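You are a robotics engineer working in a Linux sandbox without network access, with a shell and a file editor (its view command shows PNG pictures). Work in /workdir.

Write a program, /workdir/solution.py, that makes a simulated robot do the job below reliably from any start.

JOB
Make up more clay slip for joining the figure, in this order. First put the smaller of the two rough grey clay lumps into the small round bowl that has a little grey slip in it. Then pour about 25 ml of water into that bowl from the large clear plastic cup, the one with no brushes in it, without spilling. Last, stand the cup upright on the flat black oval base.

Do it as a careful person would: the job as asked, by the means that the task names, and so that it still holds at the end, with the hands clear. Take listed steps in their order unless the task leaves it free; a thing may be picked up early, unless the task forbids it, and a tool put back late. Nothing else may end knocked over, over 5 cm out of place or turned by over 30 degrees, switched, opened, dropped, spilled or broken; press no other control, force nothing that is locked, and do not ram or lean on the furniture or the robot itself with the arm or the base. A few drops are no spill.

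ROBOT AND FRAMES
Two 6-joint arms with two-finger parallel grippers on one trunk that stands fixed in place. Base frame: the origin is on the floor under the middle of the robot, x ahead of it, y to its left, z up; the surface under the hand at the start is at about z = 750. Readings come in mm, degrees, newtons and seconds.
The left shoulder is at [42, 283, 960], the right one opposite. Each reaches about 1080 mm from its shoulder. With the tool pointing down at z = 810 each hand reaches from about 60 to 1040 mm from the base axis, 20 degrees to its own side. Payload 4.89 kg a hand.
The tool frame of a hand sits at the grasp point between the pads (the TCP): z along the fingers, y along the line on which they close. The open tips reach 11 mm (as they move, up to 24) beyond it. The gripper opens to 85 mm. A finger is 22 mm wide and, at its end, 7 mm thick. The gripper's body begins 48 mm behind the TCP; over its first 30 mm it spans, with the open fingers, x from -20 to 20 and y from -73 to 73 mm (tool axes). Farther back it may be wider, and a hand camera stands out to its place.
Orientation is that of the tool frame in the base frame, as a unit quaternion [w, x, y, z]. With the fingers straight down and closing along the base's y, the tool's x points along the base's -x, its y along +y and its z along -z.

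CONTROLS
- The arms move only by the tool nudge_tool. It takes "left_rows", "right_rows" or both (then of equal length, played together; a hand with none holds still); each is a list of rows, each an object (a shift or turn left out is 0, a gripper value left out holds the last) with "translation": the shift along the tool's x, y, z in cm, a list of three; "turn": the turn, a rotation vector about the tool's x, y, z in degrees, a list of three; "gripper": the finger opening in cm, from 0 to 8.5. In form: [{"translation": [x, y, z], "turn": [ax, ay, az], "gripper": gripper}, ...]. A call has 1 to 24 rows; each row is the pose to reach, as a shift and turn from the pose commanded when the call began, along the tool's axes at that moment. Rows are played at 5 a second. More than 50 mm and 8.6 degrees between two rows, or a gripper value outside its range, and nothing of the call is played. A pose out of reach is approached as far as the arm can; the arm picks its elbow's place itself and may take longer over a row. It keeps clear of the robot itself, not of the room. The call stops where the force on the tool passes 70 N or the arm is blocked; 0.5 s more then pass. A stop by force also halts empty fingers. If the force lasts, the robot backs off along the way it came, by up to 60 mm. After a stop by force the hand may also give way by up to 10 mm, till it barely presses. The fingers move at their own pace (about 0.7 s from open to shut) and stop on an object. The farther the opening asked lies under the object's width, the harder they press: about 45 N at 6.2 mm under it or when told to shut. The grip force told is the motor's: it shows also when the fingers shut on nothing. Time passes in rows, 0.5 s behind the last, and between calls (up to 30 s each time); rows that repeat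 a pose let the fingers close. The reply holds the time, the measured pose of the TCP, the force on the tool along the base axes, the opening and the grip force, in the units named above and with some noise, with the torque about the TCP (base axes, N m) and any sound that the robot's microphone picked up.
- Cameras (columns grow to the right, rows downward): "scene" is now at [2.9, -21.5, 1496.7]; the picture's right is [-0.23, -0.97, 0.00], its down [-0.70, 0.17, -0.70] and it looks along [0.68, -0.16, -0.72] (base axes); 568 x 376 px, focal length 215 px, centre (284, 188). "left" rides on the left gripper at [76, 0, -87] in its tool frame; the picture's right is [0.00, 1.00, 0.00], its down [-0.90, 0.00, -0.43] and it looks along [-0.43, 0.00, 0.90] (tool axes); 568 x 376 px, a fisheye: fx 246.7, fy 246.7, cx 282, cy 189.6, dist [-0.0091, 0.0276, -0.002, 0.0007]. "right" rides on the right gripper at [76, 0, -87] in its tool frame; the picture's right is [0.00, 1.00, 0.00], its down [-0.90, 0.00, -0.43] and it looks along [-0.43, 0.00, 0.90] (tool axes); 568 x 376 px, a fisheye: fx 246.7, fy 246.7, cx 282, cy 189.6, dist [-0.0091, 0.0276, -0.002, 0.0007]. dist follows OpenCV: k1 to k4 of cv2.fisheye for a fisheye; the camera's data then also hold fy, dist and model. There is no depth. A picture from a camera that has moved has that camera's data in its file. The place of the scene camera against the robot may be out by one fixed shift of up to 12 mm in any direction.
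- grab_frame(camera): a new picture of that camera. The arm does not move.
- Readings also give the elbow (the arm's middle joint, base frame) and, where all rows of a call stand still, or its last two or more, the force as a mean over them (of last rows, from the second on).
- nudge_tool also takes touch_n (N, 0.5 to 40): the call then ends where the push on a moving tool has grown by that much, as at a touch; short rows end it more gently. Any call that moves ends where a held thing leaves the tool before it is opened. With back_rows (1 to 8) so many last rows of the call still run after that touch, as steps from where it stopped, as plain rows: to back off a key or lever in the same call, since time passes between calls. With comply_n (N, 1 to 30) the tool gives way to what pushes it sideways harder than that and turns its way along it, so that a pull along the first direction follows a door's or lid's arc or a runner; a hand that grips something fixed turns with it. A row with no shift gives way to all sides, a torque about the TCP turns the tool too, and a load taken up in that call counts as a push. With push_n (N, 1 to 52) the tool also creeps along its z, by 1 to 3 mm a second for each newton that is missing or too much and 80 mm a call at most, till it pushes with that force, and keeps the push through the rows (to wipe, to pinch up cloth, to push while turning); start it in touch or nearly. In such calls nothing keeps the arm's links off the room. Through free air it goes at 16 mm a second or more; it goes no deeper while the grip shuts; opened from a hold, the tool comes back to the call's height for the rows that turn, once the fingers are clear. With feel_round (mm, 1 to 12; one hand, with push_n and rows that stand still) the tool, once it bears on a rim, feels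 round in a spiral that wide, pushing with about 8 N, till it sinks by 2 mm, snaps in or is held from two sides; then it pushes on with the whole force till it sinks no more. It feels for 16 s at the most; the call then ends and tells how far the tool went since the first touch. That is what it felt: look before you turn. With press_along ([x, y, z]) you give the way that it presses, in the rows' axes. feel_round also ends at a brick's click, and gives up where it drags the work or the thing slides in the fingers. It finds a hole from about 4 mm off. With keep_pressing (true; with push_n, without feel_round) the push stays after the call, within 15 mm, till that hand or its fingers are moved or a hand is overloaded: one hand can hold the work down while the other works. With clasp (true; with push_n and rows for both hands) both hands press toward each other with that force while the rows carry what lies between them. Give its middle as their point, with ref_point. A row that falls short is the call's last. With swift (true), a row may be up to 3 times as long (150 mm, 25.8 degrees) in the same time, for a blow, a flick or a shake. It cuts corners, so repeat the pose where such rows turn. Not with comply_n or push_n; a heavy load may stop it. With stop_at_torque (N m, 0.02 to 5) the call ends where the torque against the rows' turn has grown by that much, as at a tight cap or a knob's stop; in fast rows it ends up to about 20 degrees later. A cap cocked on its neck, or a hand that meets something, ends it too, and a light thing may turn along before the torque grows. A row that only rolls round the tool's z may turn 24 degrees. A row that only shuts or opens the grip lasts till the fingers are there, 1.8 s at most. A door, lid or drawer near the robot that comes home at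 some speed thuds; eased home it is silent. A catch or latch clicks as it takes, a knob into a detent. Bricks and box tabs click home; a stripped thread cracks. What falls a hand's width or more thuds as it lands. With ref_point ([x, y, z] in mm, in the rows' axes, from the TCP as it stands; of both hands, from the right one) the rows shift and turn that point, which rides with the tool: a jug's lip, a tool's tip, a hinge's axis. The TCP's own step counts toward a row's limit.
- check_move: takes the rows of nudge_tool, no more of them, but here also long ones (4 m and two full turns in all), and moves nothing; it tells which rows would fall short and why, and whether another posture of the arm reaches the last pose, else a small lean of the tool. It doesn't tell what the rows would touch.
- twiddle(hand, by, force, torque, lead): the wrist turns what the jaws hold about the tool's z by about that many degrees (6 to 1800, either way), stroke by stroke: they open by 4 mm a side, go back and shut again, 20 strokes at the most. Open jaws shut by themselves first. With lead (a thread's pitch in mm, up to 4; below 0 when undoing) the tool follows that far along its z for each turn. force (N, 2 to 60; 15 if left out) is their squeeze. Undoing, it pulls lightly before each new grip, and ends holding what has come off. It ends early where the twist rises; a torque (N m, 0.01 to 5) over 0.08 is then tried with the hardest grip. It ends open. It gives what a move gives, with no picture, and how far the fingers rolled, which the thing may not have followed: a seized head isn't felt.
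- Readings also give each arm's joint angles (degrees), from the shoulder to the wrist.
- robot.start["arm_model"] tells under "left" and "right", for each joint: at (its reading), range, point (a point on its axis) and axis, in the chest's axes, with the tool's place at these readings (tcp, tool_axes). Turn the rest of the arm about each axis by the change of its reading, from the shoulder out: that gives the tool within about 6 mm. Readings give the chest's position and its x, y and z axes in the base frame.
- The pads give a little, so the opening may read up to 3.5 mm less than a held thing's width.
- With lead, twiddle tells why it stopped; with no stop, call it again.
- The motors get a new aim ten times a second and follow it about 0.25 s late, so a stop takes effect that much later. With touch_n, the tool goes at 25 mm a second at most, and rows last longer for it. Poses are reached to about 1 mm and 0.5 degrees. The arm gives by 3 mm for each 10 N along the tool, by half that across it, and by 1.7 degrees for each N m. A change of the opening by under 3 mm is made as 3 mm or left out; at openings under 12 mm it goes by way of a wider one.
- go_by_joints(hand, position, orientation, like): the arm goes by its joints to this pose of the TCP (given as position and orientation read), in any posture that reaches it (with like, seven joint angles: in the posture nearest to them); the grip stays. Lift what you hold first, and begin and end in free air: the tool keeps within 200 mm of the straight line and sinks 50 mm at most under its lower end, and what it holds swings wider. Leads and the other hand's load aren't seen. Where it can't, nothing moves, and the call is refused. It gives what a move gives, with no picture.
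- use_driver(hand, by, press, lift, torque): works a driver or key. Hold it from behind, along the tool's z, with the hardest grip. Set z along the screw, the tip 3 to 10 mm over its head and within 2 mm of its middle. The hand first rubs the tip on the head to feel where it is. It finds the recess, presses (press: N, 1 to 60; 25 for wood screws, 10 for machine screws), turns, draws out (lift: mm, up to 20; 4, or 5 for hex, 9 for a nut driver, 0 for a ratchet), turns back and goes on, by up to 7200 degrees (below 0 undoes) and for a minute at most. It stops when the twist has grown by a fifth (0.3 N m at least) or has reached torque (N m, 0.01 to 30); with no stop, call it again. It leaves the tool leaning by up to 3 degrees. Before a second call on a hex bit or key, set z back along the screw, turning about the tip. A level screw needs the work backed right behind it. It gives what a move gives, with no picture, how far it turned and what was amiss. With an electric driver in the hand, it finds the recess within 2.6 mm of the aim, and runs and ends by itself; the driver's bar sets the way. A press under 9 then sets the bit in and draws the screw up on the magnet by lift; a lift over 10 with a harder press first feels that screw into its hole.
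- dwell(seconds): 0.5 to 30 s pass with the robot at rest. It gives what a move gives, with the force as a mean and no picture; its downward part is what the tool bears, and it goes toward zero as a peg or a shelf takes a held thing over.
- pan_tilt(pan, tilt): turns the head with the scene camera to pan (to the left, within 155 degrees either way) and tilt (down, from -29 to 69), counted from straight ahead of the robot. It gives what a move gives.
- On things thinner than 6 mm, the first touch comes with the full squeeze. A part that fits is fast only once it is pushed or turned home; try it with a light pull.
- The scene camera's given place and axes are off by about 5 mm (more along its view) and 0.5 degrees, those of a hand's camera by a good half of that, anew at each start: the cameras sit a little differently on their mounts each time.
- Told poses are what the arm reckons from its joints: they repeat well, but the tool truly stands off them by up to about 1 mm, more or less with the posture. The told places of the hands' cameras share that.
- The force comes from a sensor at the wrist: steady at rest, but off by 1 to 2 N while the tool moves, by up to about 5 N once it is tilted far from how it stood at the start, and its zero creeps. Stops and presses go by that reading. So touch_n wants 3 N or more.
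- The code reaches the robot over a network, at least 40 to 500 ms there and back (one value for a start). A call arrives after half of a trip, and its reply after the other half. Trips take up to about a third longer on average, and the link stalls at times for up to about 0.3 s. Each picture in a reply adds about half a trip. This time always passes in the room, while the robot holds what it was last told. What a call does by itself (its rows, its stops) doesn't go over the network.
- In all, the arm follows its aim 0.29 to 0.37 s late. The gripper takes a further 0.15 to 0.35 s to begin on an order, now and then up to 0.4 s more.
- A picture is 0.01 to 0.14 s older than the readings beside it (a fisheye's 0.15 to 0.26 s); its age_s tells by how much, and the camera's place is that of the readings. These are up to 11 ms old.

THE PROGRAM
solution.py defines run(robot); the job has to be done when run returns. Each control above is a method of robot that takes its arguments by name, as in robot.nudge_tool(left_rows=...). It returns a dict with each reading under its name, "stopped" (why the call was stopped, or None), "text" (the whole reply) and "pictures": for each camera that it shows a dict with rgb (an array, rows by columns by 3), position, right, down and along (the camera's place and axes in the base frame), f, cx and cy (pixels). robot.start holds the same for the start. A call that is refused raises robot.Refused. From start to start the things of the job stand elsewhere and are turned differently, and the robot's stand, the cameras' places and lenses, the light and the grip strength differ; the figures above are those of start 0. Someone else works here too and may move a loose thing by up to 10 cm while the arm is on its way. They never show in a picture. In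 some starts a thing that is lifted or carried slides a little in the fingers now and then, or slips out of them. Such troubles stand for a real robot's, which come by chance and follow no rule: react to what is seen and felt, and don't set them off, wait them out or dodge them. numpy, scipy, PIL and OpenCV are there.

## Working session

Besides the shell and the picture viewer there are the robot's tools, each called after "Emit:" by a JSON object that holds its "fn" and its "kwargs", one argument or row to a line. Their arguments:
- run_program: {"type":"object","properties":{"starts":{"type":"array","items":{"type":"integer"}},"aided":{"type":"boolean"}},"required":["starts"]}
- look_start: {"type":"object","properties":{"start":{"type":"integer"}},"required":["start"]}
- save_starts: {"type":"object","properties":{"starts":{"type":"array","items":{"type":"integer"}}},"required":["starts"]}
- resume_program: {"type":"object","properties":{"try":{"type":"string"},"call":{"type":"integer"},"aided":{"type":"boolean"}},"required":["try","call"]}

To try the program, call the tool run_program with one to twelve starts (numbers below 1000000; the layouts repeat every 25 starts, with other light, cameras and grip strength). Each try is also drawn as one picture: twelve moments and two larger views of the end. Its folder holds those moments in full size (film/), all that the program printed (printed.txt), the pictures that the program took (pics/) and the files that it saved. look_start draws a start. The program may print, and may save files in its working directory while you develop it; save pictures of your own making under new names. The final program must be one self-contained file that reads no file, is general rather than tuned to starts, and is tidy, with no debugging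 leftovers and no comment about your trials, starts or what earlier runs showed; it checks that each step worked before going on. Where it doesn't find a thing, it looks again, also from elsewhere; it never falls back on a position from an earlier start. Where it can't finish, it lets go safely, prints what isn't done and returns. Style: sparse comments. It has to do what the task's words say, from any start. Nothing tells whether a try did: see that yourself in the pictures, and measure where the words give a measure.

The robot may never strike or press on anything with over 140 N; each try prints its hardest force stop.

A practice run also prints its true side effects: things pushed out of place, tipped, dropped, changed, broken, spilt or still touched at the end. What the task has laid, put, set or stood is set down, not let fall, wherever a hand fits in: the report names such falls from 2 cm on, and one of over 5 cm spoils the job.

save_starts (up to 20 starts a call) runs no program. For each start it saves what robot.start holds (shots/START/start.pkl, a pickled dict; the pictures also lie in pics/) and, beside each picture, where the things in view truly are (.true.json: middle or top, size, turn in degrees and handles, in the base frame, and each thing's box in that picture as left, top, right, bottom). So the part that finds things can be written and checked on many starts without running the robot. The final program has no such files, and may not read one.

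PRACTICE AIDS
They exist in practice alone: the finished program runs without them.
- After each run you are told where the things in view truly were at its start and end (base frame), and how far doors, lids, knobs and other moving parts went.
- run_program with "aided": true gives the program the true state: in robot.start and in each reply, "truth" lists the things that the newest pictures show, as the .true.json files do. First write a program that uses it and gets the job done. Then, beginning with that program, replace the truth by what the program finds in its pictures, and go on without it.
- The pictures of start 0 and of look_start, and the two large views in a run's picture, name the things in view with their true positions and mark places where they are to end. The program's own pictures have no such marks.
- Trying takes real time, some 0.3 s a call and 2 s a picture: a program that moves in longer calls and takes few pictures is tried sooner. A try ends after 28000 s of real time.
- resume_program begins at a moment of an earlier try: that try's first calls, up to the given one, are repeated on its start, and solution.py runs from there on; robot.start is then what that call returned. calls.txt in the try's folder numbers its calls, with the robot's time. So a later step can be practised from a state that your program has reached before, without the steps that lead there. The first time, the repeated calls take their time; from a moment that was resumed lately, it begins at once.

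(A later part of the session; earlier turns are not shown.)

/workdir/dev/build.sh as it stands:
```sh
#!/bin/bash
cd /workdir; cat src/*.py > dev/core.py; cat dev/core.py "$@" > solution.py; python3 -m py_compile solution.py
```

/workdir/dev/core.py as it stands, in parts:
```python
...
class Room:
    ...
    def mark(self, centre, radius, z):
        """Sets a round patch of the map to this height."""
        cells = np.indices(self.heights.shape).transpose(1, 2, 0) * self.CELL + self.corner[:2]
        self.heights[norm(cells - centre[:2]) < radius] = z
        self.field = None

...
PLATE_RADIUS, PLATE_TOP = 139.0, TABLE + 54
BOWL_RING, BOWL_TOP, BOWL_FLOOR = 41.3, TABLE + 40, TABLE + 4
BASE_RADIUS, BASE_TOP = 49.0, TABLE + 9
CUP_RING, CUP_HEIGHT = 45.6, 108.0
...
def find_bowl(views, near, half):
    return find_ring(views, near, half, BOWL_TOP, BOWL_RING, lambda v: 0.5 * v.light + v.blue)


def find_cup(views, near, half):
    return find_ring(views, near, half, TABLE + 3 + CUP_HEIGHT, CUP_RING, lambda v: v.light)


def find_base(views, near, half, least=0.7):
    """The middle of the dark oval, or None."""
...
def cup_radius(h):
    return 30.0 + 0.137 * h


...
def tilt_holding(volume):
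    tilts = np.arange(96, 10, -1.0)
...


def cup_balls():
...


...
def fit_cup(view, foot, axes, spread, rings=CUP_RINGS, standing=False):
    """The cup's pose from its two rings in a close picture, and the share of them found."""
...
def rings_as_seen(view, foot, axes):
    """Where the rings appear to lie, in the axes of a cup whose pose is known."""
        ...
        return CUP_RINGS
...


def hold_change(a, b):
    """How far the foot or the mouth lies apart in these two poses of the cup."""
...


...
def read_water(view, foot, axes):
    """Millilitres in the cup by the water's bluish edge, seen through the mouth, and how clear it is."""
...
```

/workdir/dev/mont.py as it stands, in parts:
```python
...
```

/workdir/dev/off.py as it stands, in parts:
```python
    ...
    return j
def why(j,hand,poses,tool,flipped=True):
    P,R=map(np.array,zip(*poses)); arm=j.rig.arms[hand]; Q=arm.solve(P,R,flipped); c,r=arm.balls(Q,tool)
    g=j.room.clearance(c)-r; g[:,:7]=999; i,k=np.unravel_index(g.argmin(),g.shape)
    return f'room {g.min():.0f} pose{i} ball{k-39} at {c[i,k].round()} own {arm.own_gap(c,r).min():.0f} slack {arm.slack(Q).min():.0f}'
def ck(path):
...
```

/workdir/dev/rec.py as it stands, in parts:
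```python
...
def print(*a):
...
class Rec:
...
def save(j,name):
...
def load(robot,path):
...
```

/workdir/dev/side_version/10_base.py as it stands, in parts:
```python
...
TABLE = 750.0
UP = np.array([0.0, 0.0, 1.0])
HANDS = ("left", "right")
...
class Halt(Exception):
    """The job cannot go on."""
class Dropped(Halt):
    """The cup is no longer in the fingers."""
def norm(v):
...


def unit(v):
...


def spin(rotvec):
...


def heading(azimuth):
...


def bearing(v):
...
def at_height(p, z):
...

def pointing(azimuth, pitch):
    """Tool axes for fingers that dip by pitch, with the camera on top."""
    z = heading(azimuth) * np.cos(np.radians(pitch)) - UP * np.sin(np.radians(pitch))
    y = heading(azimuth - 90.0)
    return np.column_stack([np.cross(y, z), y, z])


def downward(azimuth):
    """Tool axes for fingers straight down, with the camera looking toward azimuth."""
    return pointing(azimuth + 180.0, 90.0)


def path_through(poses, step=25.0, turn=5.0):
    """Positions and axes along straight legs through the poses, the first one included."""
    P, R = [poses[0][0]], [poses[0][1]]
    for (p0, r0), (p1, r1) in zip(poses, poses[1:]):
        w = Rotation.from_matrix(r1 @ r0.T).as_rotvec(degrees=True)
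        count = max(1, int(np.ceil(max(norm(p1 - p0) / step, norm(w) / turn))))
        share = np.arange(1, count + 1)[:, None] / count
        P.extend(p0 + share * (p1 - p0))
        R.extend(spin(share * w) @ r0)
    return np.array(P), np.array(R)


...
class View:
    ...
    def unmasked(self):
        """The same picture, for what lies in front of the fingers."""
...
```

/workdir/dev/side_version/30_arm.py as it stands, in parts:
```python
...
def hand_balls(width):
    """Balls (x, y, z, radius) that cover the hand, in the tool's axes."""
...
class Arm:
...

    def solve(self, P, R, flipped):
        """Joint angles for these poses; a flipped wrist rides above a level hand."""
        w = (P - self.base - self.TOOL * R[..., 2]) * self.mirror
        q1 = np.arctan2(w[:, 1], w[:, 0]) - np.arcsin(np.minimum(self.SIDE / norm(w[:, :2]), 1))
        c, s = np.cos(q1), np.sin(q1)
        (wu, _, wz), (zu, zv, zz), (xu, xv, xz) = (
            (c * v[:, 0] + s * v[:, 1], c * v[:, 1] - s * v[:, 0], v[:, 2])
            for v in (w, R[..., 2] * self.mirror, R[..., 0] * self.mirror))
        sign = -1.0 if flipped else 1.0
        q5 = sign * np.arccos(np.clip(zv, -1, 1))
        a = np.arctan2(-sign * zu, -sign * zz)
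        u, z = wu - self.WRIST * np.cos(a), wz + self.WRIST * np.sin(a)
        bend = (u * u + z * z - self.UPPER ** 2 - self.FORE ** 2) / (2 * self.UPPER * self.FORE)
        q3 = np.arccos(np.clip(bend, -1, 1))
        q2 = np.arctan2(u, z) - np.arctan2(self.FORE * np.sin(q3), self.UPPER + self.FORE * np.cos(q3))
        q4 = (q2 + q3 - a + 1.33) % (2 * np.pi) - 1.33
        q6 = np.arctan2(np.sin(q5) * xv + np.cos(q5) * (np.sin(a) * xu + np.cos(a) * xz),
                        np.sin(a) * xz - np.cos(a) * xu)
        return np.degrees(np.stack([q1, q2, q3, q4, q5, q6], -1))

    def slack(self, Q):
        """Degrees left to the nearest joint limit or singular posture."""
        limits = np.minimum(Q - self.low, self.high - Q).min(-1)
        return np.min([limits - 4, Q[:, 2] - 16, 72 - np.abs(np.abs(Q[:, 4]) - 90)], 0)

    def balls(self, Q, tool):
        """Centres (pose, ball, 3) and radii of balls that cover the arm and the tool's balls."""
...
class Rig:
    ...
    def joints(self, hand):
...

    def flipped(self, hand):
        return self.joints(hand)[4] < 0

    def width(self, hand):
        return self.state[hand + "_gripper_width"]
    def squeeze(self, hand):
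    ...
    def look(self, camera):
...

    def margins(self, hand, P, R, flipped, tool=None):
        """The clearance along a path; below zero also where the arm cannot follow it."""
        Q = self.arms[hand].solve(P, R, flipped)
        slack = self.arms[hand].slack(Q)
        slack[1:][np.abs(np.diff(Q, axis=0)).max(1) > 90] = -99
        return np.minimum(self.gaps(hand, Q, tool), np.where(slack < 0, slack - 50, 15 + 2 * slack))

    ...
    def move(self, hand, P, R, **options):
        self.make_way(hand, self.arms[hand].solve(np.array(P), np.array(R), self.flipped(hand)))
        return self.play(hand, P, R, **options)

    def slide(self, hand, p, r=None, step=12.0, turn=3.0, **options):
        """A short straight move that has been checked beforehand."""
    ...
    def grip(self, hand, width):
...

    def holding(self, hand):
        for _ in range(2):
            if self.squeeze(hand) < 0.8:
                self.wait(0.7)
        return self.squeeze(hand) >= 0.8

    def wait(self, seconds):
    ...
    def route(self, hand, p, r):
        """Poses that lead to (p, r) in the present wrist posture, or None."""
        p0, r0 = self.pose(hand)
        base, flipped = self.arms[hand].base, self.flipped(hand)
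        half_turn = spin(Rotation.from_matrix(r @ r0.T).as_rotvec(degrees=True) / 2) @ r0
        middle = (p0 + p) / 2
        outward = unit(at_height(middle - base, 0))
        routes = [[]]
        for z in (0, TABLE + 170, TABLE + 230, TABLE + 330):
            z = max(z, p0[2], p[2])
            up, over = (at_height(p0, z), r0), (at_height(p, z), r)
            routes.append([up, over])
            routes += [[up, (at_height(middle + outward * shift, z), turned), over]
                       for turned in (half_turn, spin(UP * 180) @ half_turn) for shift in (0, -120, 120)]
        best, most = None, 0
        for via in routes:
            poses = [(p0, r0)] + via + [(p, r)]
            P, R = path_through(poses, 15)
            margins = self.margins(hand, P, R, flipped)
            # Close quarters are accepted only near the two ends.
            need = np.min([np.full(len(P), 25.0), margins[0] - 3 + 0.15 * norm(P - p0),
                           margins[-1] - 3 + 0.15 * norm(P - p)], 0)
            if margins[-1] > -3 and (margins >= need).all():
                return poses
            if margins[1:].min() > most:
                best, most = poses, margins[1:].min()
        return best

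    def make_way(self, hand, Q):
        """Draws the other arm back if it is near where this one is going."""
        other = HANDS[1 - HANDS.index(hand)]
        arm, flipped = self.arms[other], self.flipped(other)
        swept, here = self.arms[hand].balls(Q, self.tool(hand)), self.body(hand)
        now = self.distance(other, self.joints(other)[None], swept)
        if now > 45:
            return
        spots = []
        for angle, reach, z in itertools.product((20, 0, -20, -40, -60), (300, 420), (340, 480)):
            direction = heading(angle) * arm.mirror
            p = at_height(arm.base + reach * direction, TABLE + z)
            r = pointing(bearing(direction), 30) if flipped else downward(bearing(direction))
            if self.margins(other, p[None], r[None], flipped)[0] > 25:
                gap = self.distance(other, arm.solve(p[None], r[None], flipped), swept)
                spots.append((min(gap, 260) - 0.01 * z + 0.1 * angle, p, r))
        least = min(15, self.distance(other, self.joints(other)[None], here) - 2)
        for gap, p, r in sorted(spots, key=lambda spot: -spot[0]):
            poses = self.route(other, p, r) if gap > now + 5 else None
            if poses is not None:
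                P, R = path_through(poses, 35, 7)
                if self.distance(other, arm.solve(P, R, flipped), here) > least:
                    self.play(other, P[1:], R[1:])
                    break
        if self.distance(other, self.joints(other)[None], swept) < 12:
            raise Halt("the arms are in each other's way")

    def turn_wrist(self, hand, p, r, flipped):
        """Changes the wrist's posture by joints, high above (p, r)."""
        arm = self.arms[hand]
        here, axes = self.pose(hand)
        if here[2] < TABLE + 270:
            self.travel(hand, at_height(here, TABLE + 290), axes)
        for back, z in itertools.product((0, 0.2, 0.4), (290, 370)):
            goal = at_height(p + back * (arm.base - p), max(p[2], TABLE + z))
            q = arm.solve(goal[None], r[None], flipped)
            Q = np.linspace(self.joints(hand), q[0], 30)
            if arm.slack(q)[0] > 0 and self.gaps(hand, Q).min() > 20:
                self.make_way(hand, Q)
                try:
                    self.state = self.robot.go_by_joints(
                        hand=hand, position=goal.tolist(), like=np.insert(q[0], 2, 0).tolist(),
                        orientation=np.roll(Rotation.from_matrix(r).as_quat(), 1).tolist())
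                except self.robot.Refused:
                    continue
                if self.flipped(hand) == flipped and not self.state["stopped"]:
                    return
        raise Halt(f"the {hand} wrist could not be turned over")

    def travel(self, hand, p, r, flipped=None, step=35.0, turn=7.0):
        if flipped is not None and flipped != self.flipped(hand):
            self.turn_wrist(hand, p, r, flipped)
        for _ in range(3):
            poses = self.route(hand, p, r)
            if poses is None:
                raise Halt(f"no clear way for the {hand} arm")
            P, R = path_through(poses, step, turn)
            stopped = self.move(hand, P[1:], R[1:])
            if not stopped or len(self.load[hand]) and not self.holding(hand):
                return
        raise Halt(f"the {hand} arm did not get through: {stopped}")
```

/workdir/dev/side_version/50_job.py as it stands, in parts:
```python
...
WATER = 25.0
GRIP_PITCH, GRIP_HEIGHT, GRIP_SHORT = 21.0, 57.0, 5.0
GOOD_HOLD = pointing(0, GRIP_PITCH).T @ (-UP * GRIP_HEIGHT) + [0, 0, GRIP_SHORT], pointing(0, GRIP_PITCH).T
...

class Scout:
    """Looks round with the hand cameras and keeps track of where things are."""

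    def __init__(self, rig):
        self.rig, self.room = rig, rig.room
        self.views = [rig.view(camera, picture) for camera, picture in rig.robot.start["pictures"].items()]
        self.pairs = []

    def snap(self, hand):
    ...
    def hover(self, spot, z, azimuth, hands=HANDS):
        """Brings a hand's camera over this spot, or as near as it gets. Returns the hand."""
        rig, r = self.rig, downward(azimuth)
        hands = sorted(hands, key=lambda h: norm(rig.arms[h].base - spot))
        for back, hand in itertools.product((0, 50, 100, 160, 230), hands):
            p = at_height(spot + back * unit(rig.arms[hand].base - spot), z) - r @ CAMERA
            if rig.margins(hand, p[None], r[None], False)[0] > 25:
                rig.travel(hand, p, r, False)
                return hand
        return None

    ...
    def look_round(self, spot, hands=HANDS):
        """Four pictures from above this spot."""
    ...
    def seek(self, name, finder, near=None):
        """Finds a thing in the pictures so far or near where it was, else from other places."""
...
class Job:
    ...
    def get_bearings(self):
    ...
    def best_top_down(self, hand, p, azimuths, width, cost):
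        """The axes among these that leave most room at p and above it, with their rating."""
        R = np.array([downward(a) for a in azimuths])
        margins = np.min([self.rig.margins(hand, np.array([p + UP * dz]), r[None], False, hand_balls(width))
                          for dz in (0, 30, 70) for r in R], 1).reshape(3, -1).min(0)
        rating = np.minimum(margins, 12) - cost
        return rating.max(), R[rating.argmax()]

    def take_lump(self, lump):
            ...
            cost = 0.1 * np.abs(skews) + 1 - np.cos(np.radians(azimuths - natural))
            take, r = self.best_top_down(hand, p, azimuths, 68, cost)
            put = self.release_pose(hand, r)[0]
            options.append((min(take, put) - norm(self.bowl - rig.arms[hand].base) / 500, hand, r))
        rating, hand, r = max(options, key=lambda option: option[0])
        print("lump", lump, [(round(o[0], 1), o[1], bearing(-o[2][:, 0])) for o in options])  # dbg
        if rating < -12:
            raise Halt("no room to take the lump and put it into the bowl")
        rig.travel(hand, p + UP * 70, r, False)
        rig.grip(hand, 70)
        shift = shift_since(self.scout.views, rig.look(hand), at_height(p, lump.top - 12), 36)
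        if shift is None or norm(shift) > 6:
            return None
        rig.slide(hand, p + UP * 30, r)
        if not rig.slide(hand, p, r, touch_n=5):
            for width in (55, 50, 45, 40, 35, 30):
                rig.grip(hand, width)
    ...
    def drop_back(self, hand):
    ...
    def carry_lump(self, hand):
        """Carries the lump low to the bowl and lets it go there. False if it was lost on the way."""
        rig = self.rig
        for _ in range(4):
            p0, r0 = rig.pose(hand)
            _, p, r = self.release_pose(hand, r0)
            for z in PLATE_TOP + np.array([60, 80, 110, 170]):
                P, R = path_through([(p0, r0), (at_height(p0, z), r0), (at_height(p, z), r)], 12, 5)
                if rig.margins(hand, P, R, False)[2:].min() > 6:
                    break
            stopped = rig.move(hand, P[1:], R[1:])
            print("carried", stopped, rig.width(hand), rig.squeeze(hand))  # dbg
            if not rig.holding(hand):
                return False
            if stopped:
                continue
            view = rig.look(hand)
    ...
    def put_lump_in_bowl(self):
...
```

View /workdir/view/a.png

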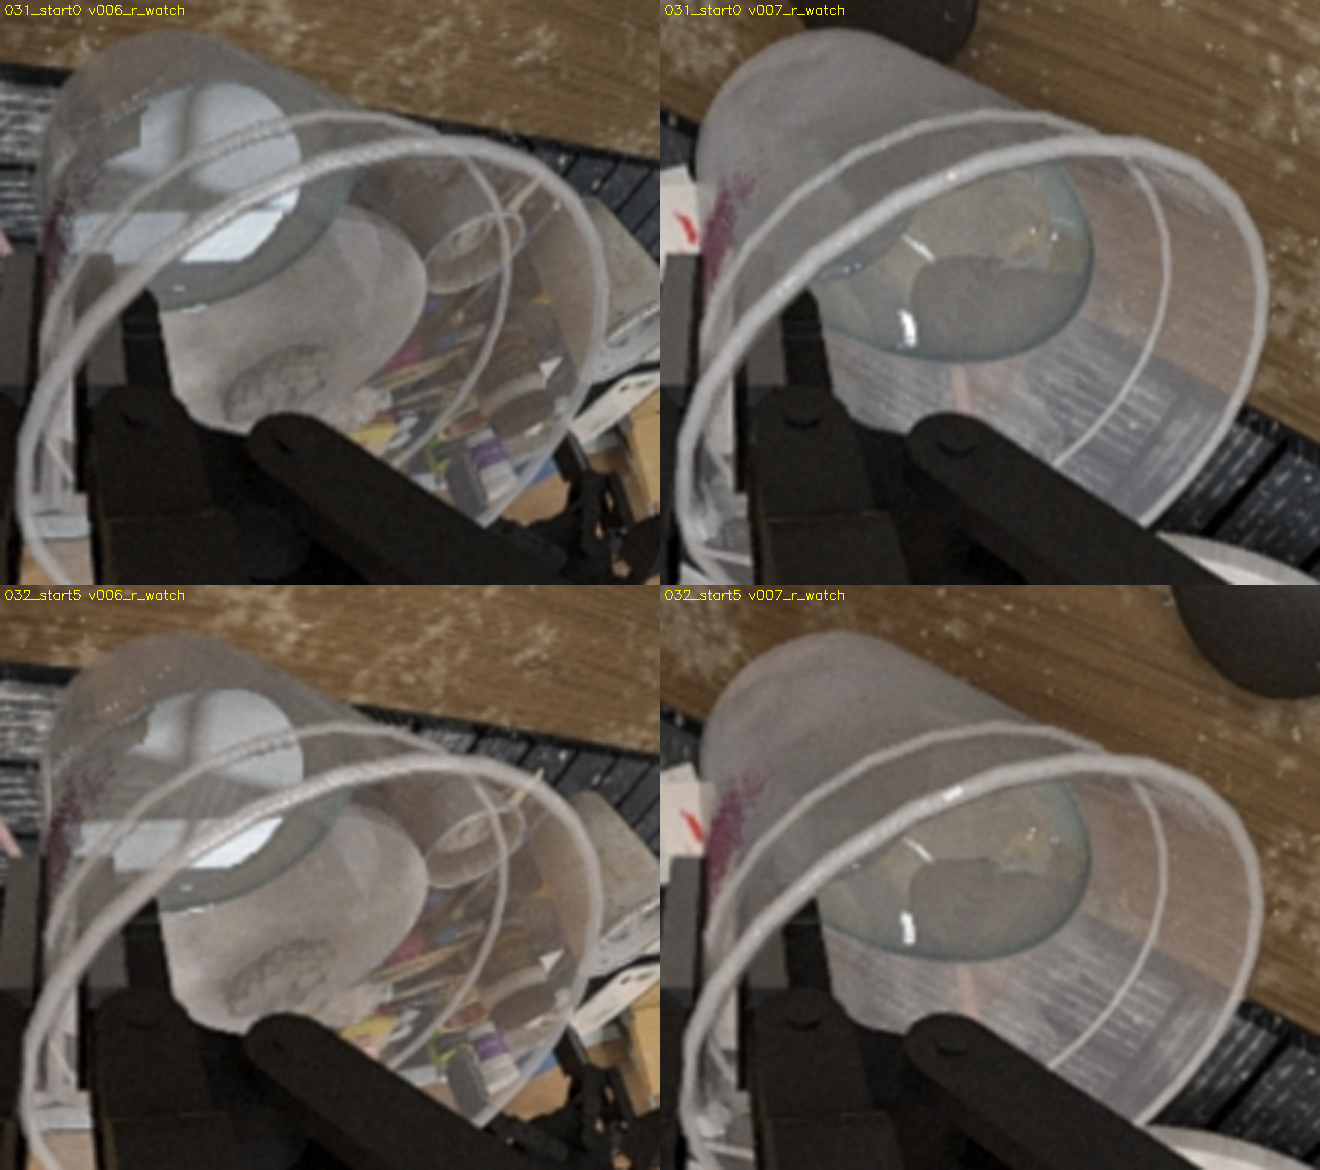

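```bash
cd /workdir && python3 - <<'EOF'
import re
p='src/30_arm.py'; s=open(p).read()
s=s.replace('''    def solve(self, P, R, flipped):
        """Joint angles for these poses; a flipped wrist rides above a level hand."""''','''    def solve(self, P, R):
        """Joint angles for these poses, with the elbow up."""''')
s=s.replace('''        sign = -1.0 if flipped else 1.0
        q5 = sign * np.arccos(np.clip(zv, -1, 1))
        a = np.arctan2(-sign * zu, -sign * zz)
''','''        q5, a = np.arccos(np.clip(zv, -1, 1)), np.arctan2(-zu, -zz)
''')
s=s.replace('72 - np.abs(np.abs(Q[:, 4]) - 90)','72 - np.abs(Q[:, 4] - 90)')
s=s.replace('''    def flipped(self, hand):
        return self.joints(hand)[4] < 0

''','')
s=s.replace('def margins(self, hand, P, R, flipped, tool=None)','def margins(self, hand, P, R, tool=None)')
s=s.replace('Q = self.arms[hand].solve(P, R, flipped)','Q = self.arms[hand].solve(P, R)')
s=s.replace('np.array(P), np.array(R), self.flipped(hand))','np.array(P), np.array(R))')
s=s.replace('"""Poses that lead to (p, r) in the present wrist posture, or None."""','"""Poses that lead to (p, r), or None."""')
s=s.replace('''        base, flipped = self.arms[hand].base, self.flipped(hand)
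''','')
s=s.replace('unit(at_height(middle - base, 0))','unit(at_height(middle - self.arms[hand].base, 0))')
s=s.replace('self.margins(hand, P, R, flipped)','self.margins(hand, P, R)')
s=s.replace('arm, flipped = self.arms[other], self.flipped(other)','arm = self.arms[other]')
s=s.replace('''            p = at_height(arm.base + reach * direction, TABLE + z)
            r = pointing(bearing(direction), 30) if flipped else downward(bearing(direction))
''','''            p, r = at_height(arm.base + reach * direction, TABLE + z), downward(bearing(direction))
''')
s=s.replace('r[None], flipped)','r[None])').replace('arm.solve(P, R, flipped)','arm.solve(P, R)')
i=s.index('    def turn_wrist'); j=s.index('    def travel')
s=s[:i]+s[j:]
s=s.replace('''    def travel(self, hand, p, r, flipped=None, step=35.0, turn=7.0):
        if flipped is not None and flipped != self.flipped(hand):
            self.turn_wrist(hand, p, r, flipped)
''','''    def travel(self, hand, p, r, step=35.0, turn=7.0):
''')
s=s.replace('''    def holding(self, hand):
        for _ in range(2):
            if self.squeeze(hand) < 0.8:
                self.wait(0.7)
        return self.squeeze(hand) >= 0.8
''','''    def holding(self, hand):
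        for _ in range(2):
            if self.squeeze(hand) < 0.8:
                self.wait(0.7)
        return self.squeeze(hand) >= 0.8 and self.width(hand) > 1.5
''')
assert 'flip' not in s
open(p,'w').write(s)

p='src/10_base.py'; s=open(p).read()
i=s.index('def pointing'); j=s.index('def path_through')
s=s[:i]+'''def downward(azimuth):
    """Tool axes for fingers straight down, with the camera looking toward azimuth."""
    return np.column_stack([-heading(azimuth), heading(azimuth + 90.0), -UP])


'''+s[j:]
open(p,'w').write(s)

p='src/50_job.py'; s=open(p).read()
i=s.index('GRIP_PITCH,'); j=s.index('class Scout')
s=s[:i]+'''PINCH_HEIGHT, PINCH_OPEN = 86.0, 26.0
PINCH_AXES = (spin([7.8, 0, 0]) @ downward(0)).T
PINCH = PINCH_AXES @ [0, cup_radius(PINCH_HEIGHT) - 0.9, -PINCH_HEIGHT], PINCH_AXES
WAY_OUT = (0, 30, 62, 110)
SLIDE = 14.0
READING_TILT = 42.0


'''+s[j:]
s=s.replace('r[None], False)','r[None])').replace('p, r, False)','p, r)').replace('r[None], False, hand_balls','r[None], hand_balls').replace('UP * 70, r, False)','UP * 70, r)').replace('P, R, False)','P, R)')
open(p,'w').write(s)
EOF
grep -n "False)" src/50_job.py
cat > src/55_cupjob.py <<'EOF'

    # ------------------------------------------------------------ holding the cup

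    def set_hold(self, foot, axes):
        """Notes how the cup sits in the hand, given its pose in the tool's axes. Returns its balls."""
        self.hold, balls = (foot, axes), cup_balls()
        return np.c_[foot + balls[:, :3] @ axes.T, balls[:, 3]]

    def held_pose(self, hand):
        p, r = self.rig.pose(hand)
        return p + r @ self.hold[0], r @ self.hold[1]

    def upright(self, foot, azimuth):
        """The hand's pose that holds the cup upright with its foot here."""
        r = downward(azimuth) @ PINCH_AXES.T @ downward(0) @ PINCH_AXES @ PINCH_AXES.T @ PINCH_AXES
        r = spin(UP * azimuth) @ self.hold[1].T
        return foot - r @ self.hold[0], r

    def least_margin(self, hand, poses, tool=None):
        return self.rig.margins(hand, *map(np.array, zip(*poses)), tool).min()

    @staticmethod
    def way_out(p, r):
        """The poses by which the fingers leave the cup along its wall."""
        return [(p - back * r[:, 2], r) for back in WAY_OUT]

    def plan_grasp(self, foot, shunned):
        """The hand and azimuth with most room to take the cup, pour from it and stand it."""
        loaded, options = np.vstack([hand_balls(5), self.set_hold(*PINCH)]), []
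        for hand in HANDS:
            later = self.plan_stand(hand, self.base, loaded)[0]
            if not self.enough_water():
                later = min(later, self.plan_pour(hand, loaded)[0])
            natural = bearing(foot - self.rig.arms[hand].base)
            for azimuth in natural + np.arange(-150, 151, 10):
                p, r = self.upright(foot, azimuth)
                poses = self.way_out(p, r) + [(p + up * UP, r) for up in (80, 160)]
                room = min(self.least_margin(hand, poses, hand_balls(PINCH_OPEN)), 30) - abs(azimuth - natural) / 30
                room -= sum(8 * max(0, 1 - norm(heading(azimuth) - heading(a))) for a in shunned)
                options.append((room + min(later - 5, 0) - norm(foot - self.rig.arms[hand].base) / 50, hand, azimuth))
        rating, hand, azimuth = max(options)
        print("grasp", round(rating, 1), hand, round(azimuth), np.round(max(o for o in options if o[1] != hand)[::2]))  # dbg
        if rating < -25:
            raise Halt("no room to take the cup and pour from it")
        return hand, azimuth

    def reach_cup(self, hand, foot, azimuth):
        """Brings the fingers down on both sides of the wall. Returns the cup's foot, or None."""
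        rig = self.rig
        rig.travel(hand, *self.way_out(*self.upright(foot, azimuth))[-1])
        rig.grip(hand, PINCH_OPEN)
        for leg in (3, 2, 0):
            poses = self.way_out(*self.upright(foot, azimuth))
            touched = rig.slide(hand, *poses[leg], **({"touch_n": 4} if leg < 3 else {}))
            view = rig.look(hand).unmasked()
            seen, axes, share = fit_cup(view, foot, spin(UP * azimuth), 3.0, standing=True)
            print("reach", leg, bool(touched), seen - foot, round(share, 2), np.round(read_water(view, seen, axes), 2))  # dbg
            if touched or share < 0.55 or norm(seen - foot) > (4, 4, 6, 12)[leg]:
                rig.slide(hand, *poses[-1], step=8)
                return None
            foot = at_height(seen, foot[2])
        return foot

    def lift_cup(self, hand, foot, azimuth):
        """Pinches the wall and lifts the cup. False if there was no wall between the fingers."""
        rig = self.rig
        rig.grip(hand, 0)
        p, r = rig.pose(hand)
        print("pinch", rig.width(hand), rig.squeeze(hand))  # dbg
        if not rig.holding(hand) or rig.width(hand) > 12:
            return False
        rig.load[hand] = self.set_hold(PINCH[0] + r.T @ UP * (foot - p - r @ PINCH[0])[2], PINCH[1])
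        self.hand, self.seat = hand, self.hold
        self.rings = rings_as_seen(rig.look(hand).unmasked(), *self.held_pose(hand))
        rig.slide(hand, p + UP * 20, r, step=4)
        self.watch_cup()
        rig.slide(hand, p + UP * 150, r)
        self.watch_cup()
        return True

    def take_cup(self):
        shunned = []
        for _ in range(6):
            near, self.cup = self.cup, self.scout.seek("clear cup", find_cup, self.cup)
            for spot in (near, self.cup):
                self.room.mark(spot, CUP_RING + 10, TABLE)
            if norm((self.cup - near)[:2]) > 8:
                shunned = []
            foot = at_height(self.cup, BASE_TOP if norm((self.cup - self.base)[:2]) < BASE_RADIUS else TABLE)
            hand, azimuth = self.plan_grasp(foot, shunned)
            foot = self.reach_cup(hand, foot, azimuth)
            if foot is not None:
                if self.lift_cup(hand, foot, azimuth):
                    return
                self.open_on_cup(hand)
            shunned.append(azimuth)
        raise Halt("the cup could not be taken")

    def open_on_cup(self, hand):
        rig = self.rig
        self.cup = at_height(self.held_pose(hand)[0], TABLE + CUP_HEIGHT)
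        rig.grip(hand, PINCH_OPEN)
        rig.load[hand], self.hand = np.zeros((0, 4)), None
        rig.slide(hand, *self.way_out(*rig.pose(hand))[-1], step=8)

    def watch_cup(self):
        """Looks how the cup sits in the fingers now. Returns the picture."""
        rig, hand = self.rig, self.hand
        if not rig.holding(hand):
            raise Dropped("the cup slipped out of the fingers")
        view, (p, r), fits = rig.look(hand), rig.pose(hand), []
        whole = view.unmasked()
        for spread in (2.0, 4.0, 7.0):
            rough = fit_cup(whole, *self.held_pose(hand), spread, self.rings)
            fits.append(fit_cup(whole, *rough[:2], 1.0, self.rings))
            if fits[-1][2] > 0.7:
                break
        foot, axes, share = max(fits, key=lambda fit: fit[2])
        hold = (foot - p) @ r, r.T @ axes
        print("  watch", len(fits), round(share, 2), (hold[0] + 95 * hold[1][:, 2]).round(1), (hold[1][:, 2] * 57.3).round(1)[:2], round(hold_change(hold, self.hold), 1), rig.width(hand), rig.squeeze(hand))  # dbg
        if share > 0.6 and hold_change(hold, self.hold) > 3.5:
            rig.load[hand] = self.set_hold(*hold)
        return view

    def has_slid(self):
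        return hold_change(self.hold, self.seat) > SLIDE

    def carry_cup(self, p, r):
        self.rig.travel(self.hand, p, r, step=25, turn=6)

    def look_past_cup(self, name, finder, near):
        """Finds a thing near where it was, with the cup held to one side of it."""
        rig, hand = self.rig, self.hand
        for height in (130, 190, 250):
            here, axes = rig.pose(hand)
            poses = [self.upright(at_height(near, TABLE + height) + 45 * heading(a) + 140 * heading(a + 90), a)
                     for a in range(0, 360, 20)]
            poses = [pose for pose in poses if self.least_margin(hand, [pose]) > 20]
            poses.sort(key=lambda pose: norm(pose[0] - here) + 150 * norm(pose[1][:, 0] - axes[:, 0]))
            for pose in list(itertools.islice((pose for pose in poses[::3] if rig.route(hand, *pose)), 2)):
                self.carry_cup(*pose)
                found = finder([self.watch_cup()], near, 130)
                print("past", name, near, found)  # dbg
                if found is not None:
                    return found
        raise Halt(f"the {name} was not found again")

    # ------------------------------------------------------------ pouring

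    def pouring_pose(self, plan, tilt):
        """The cup tipped over its far lip. That is past the bowl's middle, as water runs back along the wall."""
        azimuth, side, lift = plan
        way, (p, r) = heading(azimuth + side), self.upright(np.zeros(3), azimuth)
        tipped = spin(np.cross(UP, way) * tilt)
        ahead = np.interp(tilt, [0, 55, 64, 74], [-45, 26, 26, 18])
        above = np.interp(tilt, [0, 25, 45, 58, 70, 80], [145, 115, 62, 24, 14, 10]) + lift
        lip = at_height(self.bowl + way * ahead, BOWL_TOP + above)
        return lip + tipped @ (p - way * CUP_RING - UP * CUP_HEIGHT), tipped @ r

    def plan_pour(self, hand, tool=None):
        natural, options = bearing(self.bowl - self.rig.arms[hand].base), []
        for turn, side in itertools.product(range(-170, 171, 5), (75, 90)):
            for lift in range(28, -1, -4):
                plan = natural + turn, side, lift
                room = self.least_margin(hand, [self.pouring_pose(plan, t) for t in (0, 25, 45, 58, 66, 74)], tool)
                options.append((min(room, 4) + min(room, 12) / 8 - abs(90 - side) / 15 - lift / 4 + 5, plan))
                if room < 4:
                    break
        return max(options)

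    def tip(self, plan, start, end, step, **options):
        tilts = np.linspace(start, end, int(abs(end - start) / step) + 2)[1:]
        return self.rig.move(self.hand, *zip(*[self.pouring_pose(plan, t) for t in tilts]), **options)

    def go_to_bowl(self):
        self.room.mark(self.bowl, BOWL_RING + 5, TABLE)
        self.room.mark(self.bowl, BOWL_RING + 3, BOWL_TOP)
        near, self.bowl = self.bowl, self.look_past_cup("slip bowl", find_bowl, self.bowl)
        self.room.mark(near, BOWL_RING + 5, TABLE)
        self.room.mark(self.bowl, BOWL_RING + 3, BOWL_TOP)
        rating, plan = self.plan_pour(self.hand)
        print("pour plan", rating, plan)  # dbg
        if rating < -10:
            raise Halt("no room to pour")
        self.carry_cup(*self.pouring_pose(plan, 0))
        self.tip(plan, 0, READING_TILT, 3)
        return plan

    def measure_water(self, plan):
        """Millilitres in the cup."""
        readings = []
        for more in (-16, -8, 8, 0):
            self.rig.slide(self.hand, *self.pouring_pose(plan, READING_TILT + more), settle=6)
            view = self.watch_cup()
            volume, clear = read_water(view, *self.held_pose(self.hand))
            print("water", more, round(volume, 1), round(clear, 2), find_bowl([view], self.bowl, 30), self.bowl)  # dbg
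            readings.append(volume)
        return np.median(readings)

    def pour_to(self, plan, tilt):
        """Tips the cup this far and back."""
        now = READING_TILT
        for end, step in ((tilt - 6, 1.5), (tilt, 0.26)):
            if self.tip(plan, now, end, step):
                break
            now = end
        else:
            self.rig.wait(3.5)
            self.rig.look(self.hand)  # dbg
        self.tip(plan, now, READING_TILT, 3)

    def enough_water(self):
        return self.poured > WATER - 2.5

    def pour_water(self):
        """Pours in stages, and learns from each how far the cup has to be tipped."""
        plan, tilt = self.go_to_bowl(), None
        for _ in range(8):
            left, before = self.measure_water(plan), self.poured
            self.full = self.full or left
            self.poured = self.full - left
            print("POUR full", round(self.full, 1), "poured", round(self.poured, 1), "tilt", tilt, "extra", tilt and round(tilt - tilt_holding(left), 1))  # dbg
            if self.enough_water():
                self.tip(plan, READING_TILT, 0, 3)
                return
            if tilt is not None:
                self.extra = tilt - tilt_holding(left) if self.poured > before + 2 else self.extra + 0.8
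            tilt = tilt_holding(self.full - (WATER if self.poured > 3 else 0.6 * WATER)) + self.extra
            self.pour_to(plan, tilt)
        raise Halt(f"only {self.poured:.0f} ml of water were poured")

    # ------------------------------------------------------------ standing the cup

    def plan_stand(self, hand, foot, tool=None):
        natural, options = bearing(foot - self.rig.arms[hand].base), []
        for turn in range(-150, 151, 15):
            p, r = self.upright(foot, natural + turn)
            room = min(self.least_margin(hand, self.way_out(p, r), hand_balls(PINCH_OPEN)),
                       self.least_margin(hand, [(p + up * UP, r) for up in (35, 120)], tool), 25)
            options.append((room - 2 * norm((r - self.rig.pose(hand)[1])[:, 0]), natural + turn))
        return max(options)

    def set_cup_down(self, foot):
        rig, hand = self.rig, self.hand
        rating, azimuth = self.plan_stand(hand, foot)
        print("stand", foot, rating, azimuth)  # dbg
        if rating < -3:
            raise Halt("no room to stand the cup")
        self.carry_cup(*self.upright(foot + 45 * UP, azimuth))
        self.watch_cup()
        rig.slide(hand, *self.upright(foot + 14 * UP, azimuth), step=6)
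        touched = rig.slide(hand, *self.upright(foot - 10 * UP, azimuth), step=1.5, touch_n=3.5)
        print("down", bool(touched), self.held_pose(hand)[0] - foot, rig.state[hand + "_contact_force"], rig.squeeze(hand))  # dbg
        self.open_on_cup(hand)
        view = rig.look(hand).unmasked(); seen, axes, share = fit_cup(view, foot, spin(UP * azimuth), 3.0, standing=True); print("left", seen - foot, share, np.round(read_water(view, seen, axes), 2))  # dbg

    def put_cup_aside(self):
        """Stands the cup on the nearest bare wood where the hand has room."""
        here = self.rig.pose(self.hand)[0]
        spots = sorted((spot for spot in self.scout.bare if norm(spot - self.base) > 190),
                       key=lambda spot: norm(spot - here))
        if not spots:
            raise Halt("no bare spot to put the cup down")
        self.set_cup_down(max(spots[:24:2], key=lambda spot: min(self.plan_stand(self.hand, spot)[0], 15)))

    def stand_cup(self):
        """Stands the cup on the base and looks whether it is there."""
        scout = self.scout
        self.base = self.look_past_cup("oval base", find_base, self.base)
        self.set_cup_down(self.base)
        views = scout.look_round(self.cup)
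        cup, base = find_cup(views, self.cup, 150), find_base(views, self.cup, 40, least=0.35)
        print("END", self.base, cup, base)  # dbg
        self.cup = scout.seek("clear cup", find_cup, self.cup) if cup is None else cup
        if base is None:
            base = find_base(views, self.base, 160)
        self.base = self.base if base is None else base
        return norm((self.cup - self.base)[:2]) < 12 and self.cup[2] > BASE_TOP + CUP_HEIGHT - 4.5

    def use_cup(self):
        for _ in range(5):
            try:
                self.take_cup()
                if not self.enough_water():
                    save(self, "c")  # dbg
                    self.pour_water()
                    save(self, "d")  # dbg
                if self.stand_cup():
                    return
            except Dropped:
                print("STOP dropped")  # dbg
                self.open_on_cup(self.hand)
        raise Halt("the cup does not stay on the base")

    def let_go(self):
        """Sets down whatever a hand still holds."""
        rig = self.rig
        if self.hand:
            self.put_cup_aside()
        for hand in HANDS:
            if len(rig.load[hand]):
                rig.travel(hand, at_height(self.lump.middle, PLATE_TOP + 70), rig.pose(hand)[1])
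                rig.slide(hand, rig.pose(hand)[0] - 50 * UP, step=4, touch_n=3.5)
                self.drop_back(hand)


def run(robot):
    robot = Rec(robot)  # dbg
    job = Job(robot)
    undone = ["the small lump into the bowl", "25 ml of water into the bowl", "the cup onto the base"]
    try:
        job.get_bearings()
        save(job, "a")  # dbg
        job.put_lump_in_bowl()
        save(job, "b")  # dbg
        undone.pop(0)
        job.use_cup()
        print(f"Done: the lump and {job.poured:.0f} ml of water are in the bowl, the cup is on the base.")
    except (Halt, robot.Refused) as trouble:
        if job.enough_water():
            undone.pop(0)
        print(f"Not done: {'; '.join(undone)} ({trouble}).")
        print(__import__("traceback").format_exc())  # dbg
        try:
            job.let_go()
        except (Halt, robot.Refused) as trouble:
            print(f"Not done: setting down what the hand holds ({trouble}).")
EOF
sed -i '/r = downward(azimuth) @ PINCH_AXES.T @ downward(0)/d' src/55_cupjob.py
sed -i 's/def why(j,hand,poses,tool,flipped=True)/def why(j,hand,poses,tool)/; s/arm.solve(P,R,flipped)/arm.solve(P,R)/' dev/off.py
bash dev/build.sh dev/rec.py
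cat > dev/t26.py <<'EOF'
from off import *
print(PINCH)
for run in ['023_start0','023_start11']+[f'029_start{i}' for i in range(1,7)]:
    j=ck(run+'/ck_b'); foot=at_height(j.cup,TABLE); j.room.mark(foot,56,TABLE)
    t=time.time(); print(run,j.bowl,foot); h,a=j.plan_grasp(foot,[]); t=time.time()-t
    loaded=np.vstack([hand_balls(5),j.set_hold(*PINCH)])
    for h in HANDS:
        r,plan=j.plan_pour(h,loaded); print('  ',h,round(r,1),np.round(plan),why(j,h,[j.pouring_pose(plan,t) for t in (0,25,45,58,66,74)],loaded),round(t,1))
EOF
cd dev && python3 t26.py
```

```text
(array([ 0.  , 28.83, 90.75]), array([[-1.  ,  0.  ,  0.  ],
       [ 0.  ,  0.99,  0.14],
       [ 0.  ,  0.14, -0.99]]))
023_start0 [693.22 277.   790.  ] [ 879.97 -146.49  750.  ]
grasp -69.4 right 8 [-86. -35.]Traceback (most recent call last):
  File "/workdir/dev/t26.py", line 5, in <module>
    t=time.time(); print(run,j.bowl,foot); h,a=j.plan_grasp(foot,[]); t=time.time()-t
                                               ~~~~~~~~~~~~^^^^^^^^^
  File "<string>", line 1224, in plan_grasp
Halt: no room to take the cup and pour from it
```

```bash
cd /workdir/dev && cat > t26.py <<'EOF'
from off import *
for run in ['023_start0','023_start11']:
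    j=ck(run+'/ck_b'); foot=at_height(j.cup,TABLE); j.room.mark(foot,56,TABLE)
    loaded=np.vstack([hand_balls(5),j.set_hold(*PINCH)])
    print(run,j.bowl,len(hand_balls(5)))
    for h in HANDS:
      nat=bearing(j.bowl-j.rig.arms[h].base); print(h,round(nat),'stand',j.plan_stand(h,j.base,loaded))
      for way in range(0,360,30):
        plan=(way-90,90,16); print('  way',way,why(j,h,[j.pouring_pose(plan,t) for t in (0,25,45,58,66,74)],loaded))
EOF
python3 t26.py
```

```text
023_start0 [693.22 277.   790.  ] 22
left -13 stand (np.float64(24.895748258029393), np.float64(6.190057089863458))
  way 0 room 10 pose3 ball62 at [631. 277. 829.] own 92 slack 8
  way 30 room 11 pose3 ball62 at [640. 246. 829.] own 80 slack 28
  way 60 room -8 pose3 ball62 at [662. 224. 829.] own 89 slack 30
  way 90 room -14 pose3 ball62 at [693. 215. 829.] own 90 slack 11
  way 120 room -14 pose3 ball62 at [724. 224. 829.] own 92 slack 9
  way 150 room -16 pose3 ball62 at [747. 246. 829.] own 95 slack 35
  way 180 room -7 pose3 ball26 at [770. 257. 802.] own 98 slack 36
  way 210 room 10 pose3 ball62 at [747. 308. 829.] own 53 slack 34
  way 240 room -10 pose0 ball62 at [739. 355. 876.] own 18 slack 9
  way 270 room -24 pose0 ball62 at [693. 368. 876.] own 29 slack -7
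  way 300 room -2 pose1 ball28 at [656. 383. 854.] own 49 slack 7
  way 330 room 10 pose3 ball62 at [640. 308. 829.] own 74 slack 12
right 48 stand (np.float64(24.815357899703457), np.float64(-31.169103851867046))
  way 0 room 11 pose3 ball24 at [489. 178. 768.] own 92 slack -16
  way 30 room 4 pose3 ball24 at [475. 108. 761.] own 97 slack -16
  way 60 room 3 pose3 ball24 at [512.  72. 761.] own 73 slack -16
  way 90 room -6 pose2 ball23 at [635. 122. 795.] own 51 slack -16
  way 120 room -26 pose3 ball62 at [668. 161. 817.] own 31 slack -16
  way 150 room -16 pose3 ball62 at [747. 246. 829.] own -26 slack -16
  way 180 room -7 pose3 ball26 at [770. 257. 802.] own 16 slack -16
  way 210 room 10 pose0 ball28 at [641. 192. 805.] own 86 slack -16
  way 240 room -6 pose2 ball31 at [726. 375. 839.] own 96 slack -16
  way 270 room -12 pose2 ball62 at [693. 349. 847.] own 93 slack -16
  way 300 room 1 pose5 ball27 at [669. 370. 834.] own 90 slack -16
  way 330 room 21 pose3 ball24 at [559. 264. 782.] own 90 slack -16
023_start11 [ 614.99 -717.04  790.  ] 22
left -64 stand (np.float64(-66.00906736678004), np.float64(0.2597611463639993))
  way 0 room -14 pose3 ball24 at [ 277. -378.  743.] own 47 slack -16
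  way 30 room 6 pose3 ball24 at [ 341. -491.  763.] own 90 slack -16
  way 60 room 14 pose0 ball22 at [ 394. -401.  771.] own 91 slack -16
  way 90 room 7 pose0 ball22 at [ 400. -365.  764.] own 95 slack -16
  way 120 room 5 pose0 ball22 at [ 409. -343.  762.] own 98 slack -16
  way 150 room 8 pose0 ball22 at [ 422. -338.  765.] own 63 slack -16
  way 180 room 16 pose0 ball22 at [ 438. -350.  773.] own 26 slack -16
  way 210 room 8 pose3 ball24 at [ 518. -347.  765.] own 25 slack -16
  way 240 room -13 pose3 ball24 at [ 443. -247.  744.] own 41 slack -16
  way 270 room -24 pose3 ball24 at [ 360. -196.  733.] own 64 slack -16
  way 300 room -27 pose3 ball24 at [ 292. -208.  730.] own 64 slack -16
  way 330 room -24 pose3 ball24 at [ 260. -274.  733.] own 23 slack -16
right -28 stand (np.float64(24.937605845015476), np.float64(-59.27082937222967))
  way 0 room 2 pose3 ball62 at [ 553. -717.  829.] own 65 slack 28
  way 30 room -13 pose3 ball62 at [ 561. -748.  829.] own 41 slack 23
  way 60 room -14 pose3 ball62 at [ 584. -771.  829.] own 15 slack 7
  way 90 room -15 pose3 ball62 at [ 615. -779.  829.] own -15 slack 15
  way 120 room -13 pose3 ball62 at [ 646. -771.  829.] own 55 slack 41
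  way 150 room 4 pose3 ball26 at [ 671. -773.  802.] own 98 slack 35
  way 180 room 6 pose0 ball32 at [ 706. -687.  881.] own 94 slack 23
  way 210 room -27 pose0 ball62 at [ 693. -672.  876.] own 91 slack -8
  way 240 room -22 pose0 ball62 at [ 660. -639.  876.] own 90 slack -4
  way 270 room 11 pose3 ball34 at [ 606. -674.  808.] own 91 slack 18
  way 300 room 11 pose3 ball62 at [ 584. -664.  829.] own 95 slack 28
  way 330 room 10 pose3 ball62 at [ 561. -686.  829.] own 90 slack 18
```

```bash
cd /workdir && python3 - <<'EOF'
p='src/55_cupjob.py'; s=open(p).read()
s=s.replace('''        ahead = np.interp(tilt, [0, 55, 64, 74], [-45, 26, 26, 18])
        above = np.interp(tilt, [0, 25, 45, 58, 70, 80], [145, 115, 62, 24, 14, 10]) + lift
''','''        ahead = np.interp(tilt, [64, 74], [26, 18])
        above = np.interp(tilt, [25, 45, 58, 70, 80], [115, 62, 24, 14, 10]) + lift
''')
s=s.replace('for t in (0, 25, 45, 58, 66, 74)], tool)','for t in (34, 45, 58, 66, 74)], tool)')
s=s.replace('''        self.carry_cup(*self.pouring_pose(plan, 0))
        self.tip(plan, 0, READING_TILT, 3)
''','''        self.beside = self.rig.pose(self.hand)
        self.carry_cup(*self.pouring_pose(plan, READING_TILT))
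''')
s=s.replace('''        self.room.mark(self.bowl, BOWL_RING + 5, TABLE)
        self.room.mark(self.bowl, BOWL_RING + 3, BOWL_TOP)
        near,''','''        near,''')
s=s.replace('self.tip(plan, READING_TILT, 0, 3)','self.carry_cup(*self.beside)')
s=s.replace('for more in (-16, -8, 8, 0)','for more in (-8, 8, 4, 0)')
open(p,'w').write(s)
EOF
bash dev/build.sh dev/rec.py
cd dev; cat > t26.py <<'EOF'
from off import *
for run in ['023_start0','023_start11']+[f'029_start{i}' for i in range(1,7)]:
    j=ck(run+'/ck_b'); foot=at_height(j.cup,TABLE); j.room.mark(foot,56,TABLE)
    t=time.time(); print(run,j.bowl,foot); h,a=j.plan_grasp(foot,[]); t=time.time()-t
    loaded=np.vstack([hand_balls(5),j.set_hold(*PINCH)])
    for h in HANDS:
        r,plan=j.plan_pour(h,loaded); print('  ',h,round(r,1),np.round(plan),why(j,h,[j.pouring_pose(plan,t) for t in (34,45,58,66,74)],loaded),round(t,1))
EOF
python3 t26.py
```

```text
023_start0 [693.22 277.   790.  ] [ 879.97 -146.49  750.  ]
grasp 11.9 right 8 [-86. -35.]
   left 6.9 [127.  90.  12.] room 7 pose2 ball34 at [722. 310. 804.] own 44 slack 26 1.3
   right 6.9 [128.  90.  12.] room 7 pose2 ball35 at [732. 296. 804.] own 96 slack 3 1.3
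023_start11 [ 614.99 -717.04  790.  ] [  447.64 -1149.85   750.  ]
grasp 12.6 right -72 [-180.  -76.]
   left -76.2 [106.  90.  28.] room 24 pose1 ball24 at [ 515. -396.  781.] own 15 slack -16 1.1
   right 6.9 [-168.   90.    8.] room 3 pose2 ball35 at [ 615. -674.  800.] own 114 slack 40 1.1
029_start1 [594.28 177.55 790.  ] [ 780.84 -248.66  750.  ]
grasp 14.6 right 13 [-86. -43.]
   left 6.9 [-129.   90.   12.] room 7 pose2 ball35 at [567. 212. 804.] own 76 slack 37 1.4
   right 6.9 [-122.   90.   12.] room 7 pose2 ball62 at [542. 210. 825.] own 123 slack 14 1.4
029_start2 [592.03 278.07 790.  ] [ 778.59 -145.67  750.  ]
grasp 14.1 right 21 [ 10. -88.]
   left 6.9 [-55.  90.   8.] room 3 pose2 ball34 at [562. 246. 800.] own 114 slack 48 1.4
   right 6.9 [113.  90.  12.] room 7 pose2 ball62 at [649. 302. 825.] own 57 slack 32 1.4
029_start3 [642.55 227.14 790.  ] [ 828.83 -196.72  750.  ]
grasp 13.4 right 16 [-86. -39.]
   left 6.9 [-58.  90.  12.] room 7 pose2 ball62 at [590. 195. 825.] own 114 slack 44 1.8
   right 6.9 [118.  90.  12.] room 7 pose2 ball35 at [684. 239. 804.] own 82 slack 35 1.8
029_start4 [693.09 227.43 790.  ] [ 880.29 -196.11  750.  ]
grasp 12.5 right 15 [-87. -37.]
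   left 6.9 [-77.  90.  12.] room 7 pose2 ball62 at [633. 213. 825.] own 107 slack 12 1.7
   right 6.9 [136.  90.  12.] room 7 pose2 ball34 at [716. 264. 804.] own 103 slack 24 1.7
029_start5 [691.82 277.59 790.  ] [ 878.51 -147.9   750.  ]
grasp 11.6 right -2 [-86. -35.]
   left 6.9 [-143.   90.   12.] room 7 pose2 ball35 at [673. 317. 804.] own 55 slack 29 1.6
   right 6.9 [138.  90.  12.] room 7 pose2 ball34 at [714. 315. 804.] own 103 slack 5 1.6
029_start6 [643.33 276.84 790.  ] [ 829.92 -146.6   750.  ]
grasp 13.1 right 20 [ -84. -126.]
   left 6.9 [136.  90.  12.] room 7 pose2 ball34 at [666. 314. 804.] own 28 slack 17 1.8
   right 6.9 [135.  90.  12.] room 7 pose2 ball34 at [667. 313. 804.] own 101 slack 22 1.8
```

```bash
cd /workdir && cat > dev/e9.py <<'EOF'
def run(robot):
    import glob
    def off(f):
        st=_pk.load(open(f,'rb'))['state']
        return sum(norm(np.array(st[h+'_position'])-robot.start[h+'_position']) for h in HANDS)+abs(st['time']-robot.start['time'])*0.01
    f=min(glob.glob('/workdir/runs/0[2-9]*/ck_b.pkl'),key=off); print('resume',f,off(f))
    j=load(Rec(robot),f)
    try:
        j.use_cup(); print('Done',j.poured)
    except Halt as t:
        print('Not done',t); print(__import__("traceback").format_exc())
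EOF
bash dev/build.sh dev/rec.py dev/e9.py
```

```text
(no output)
```

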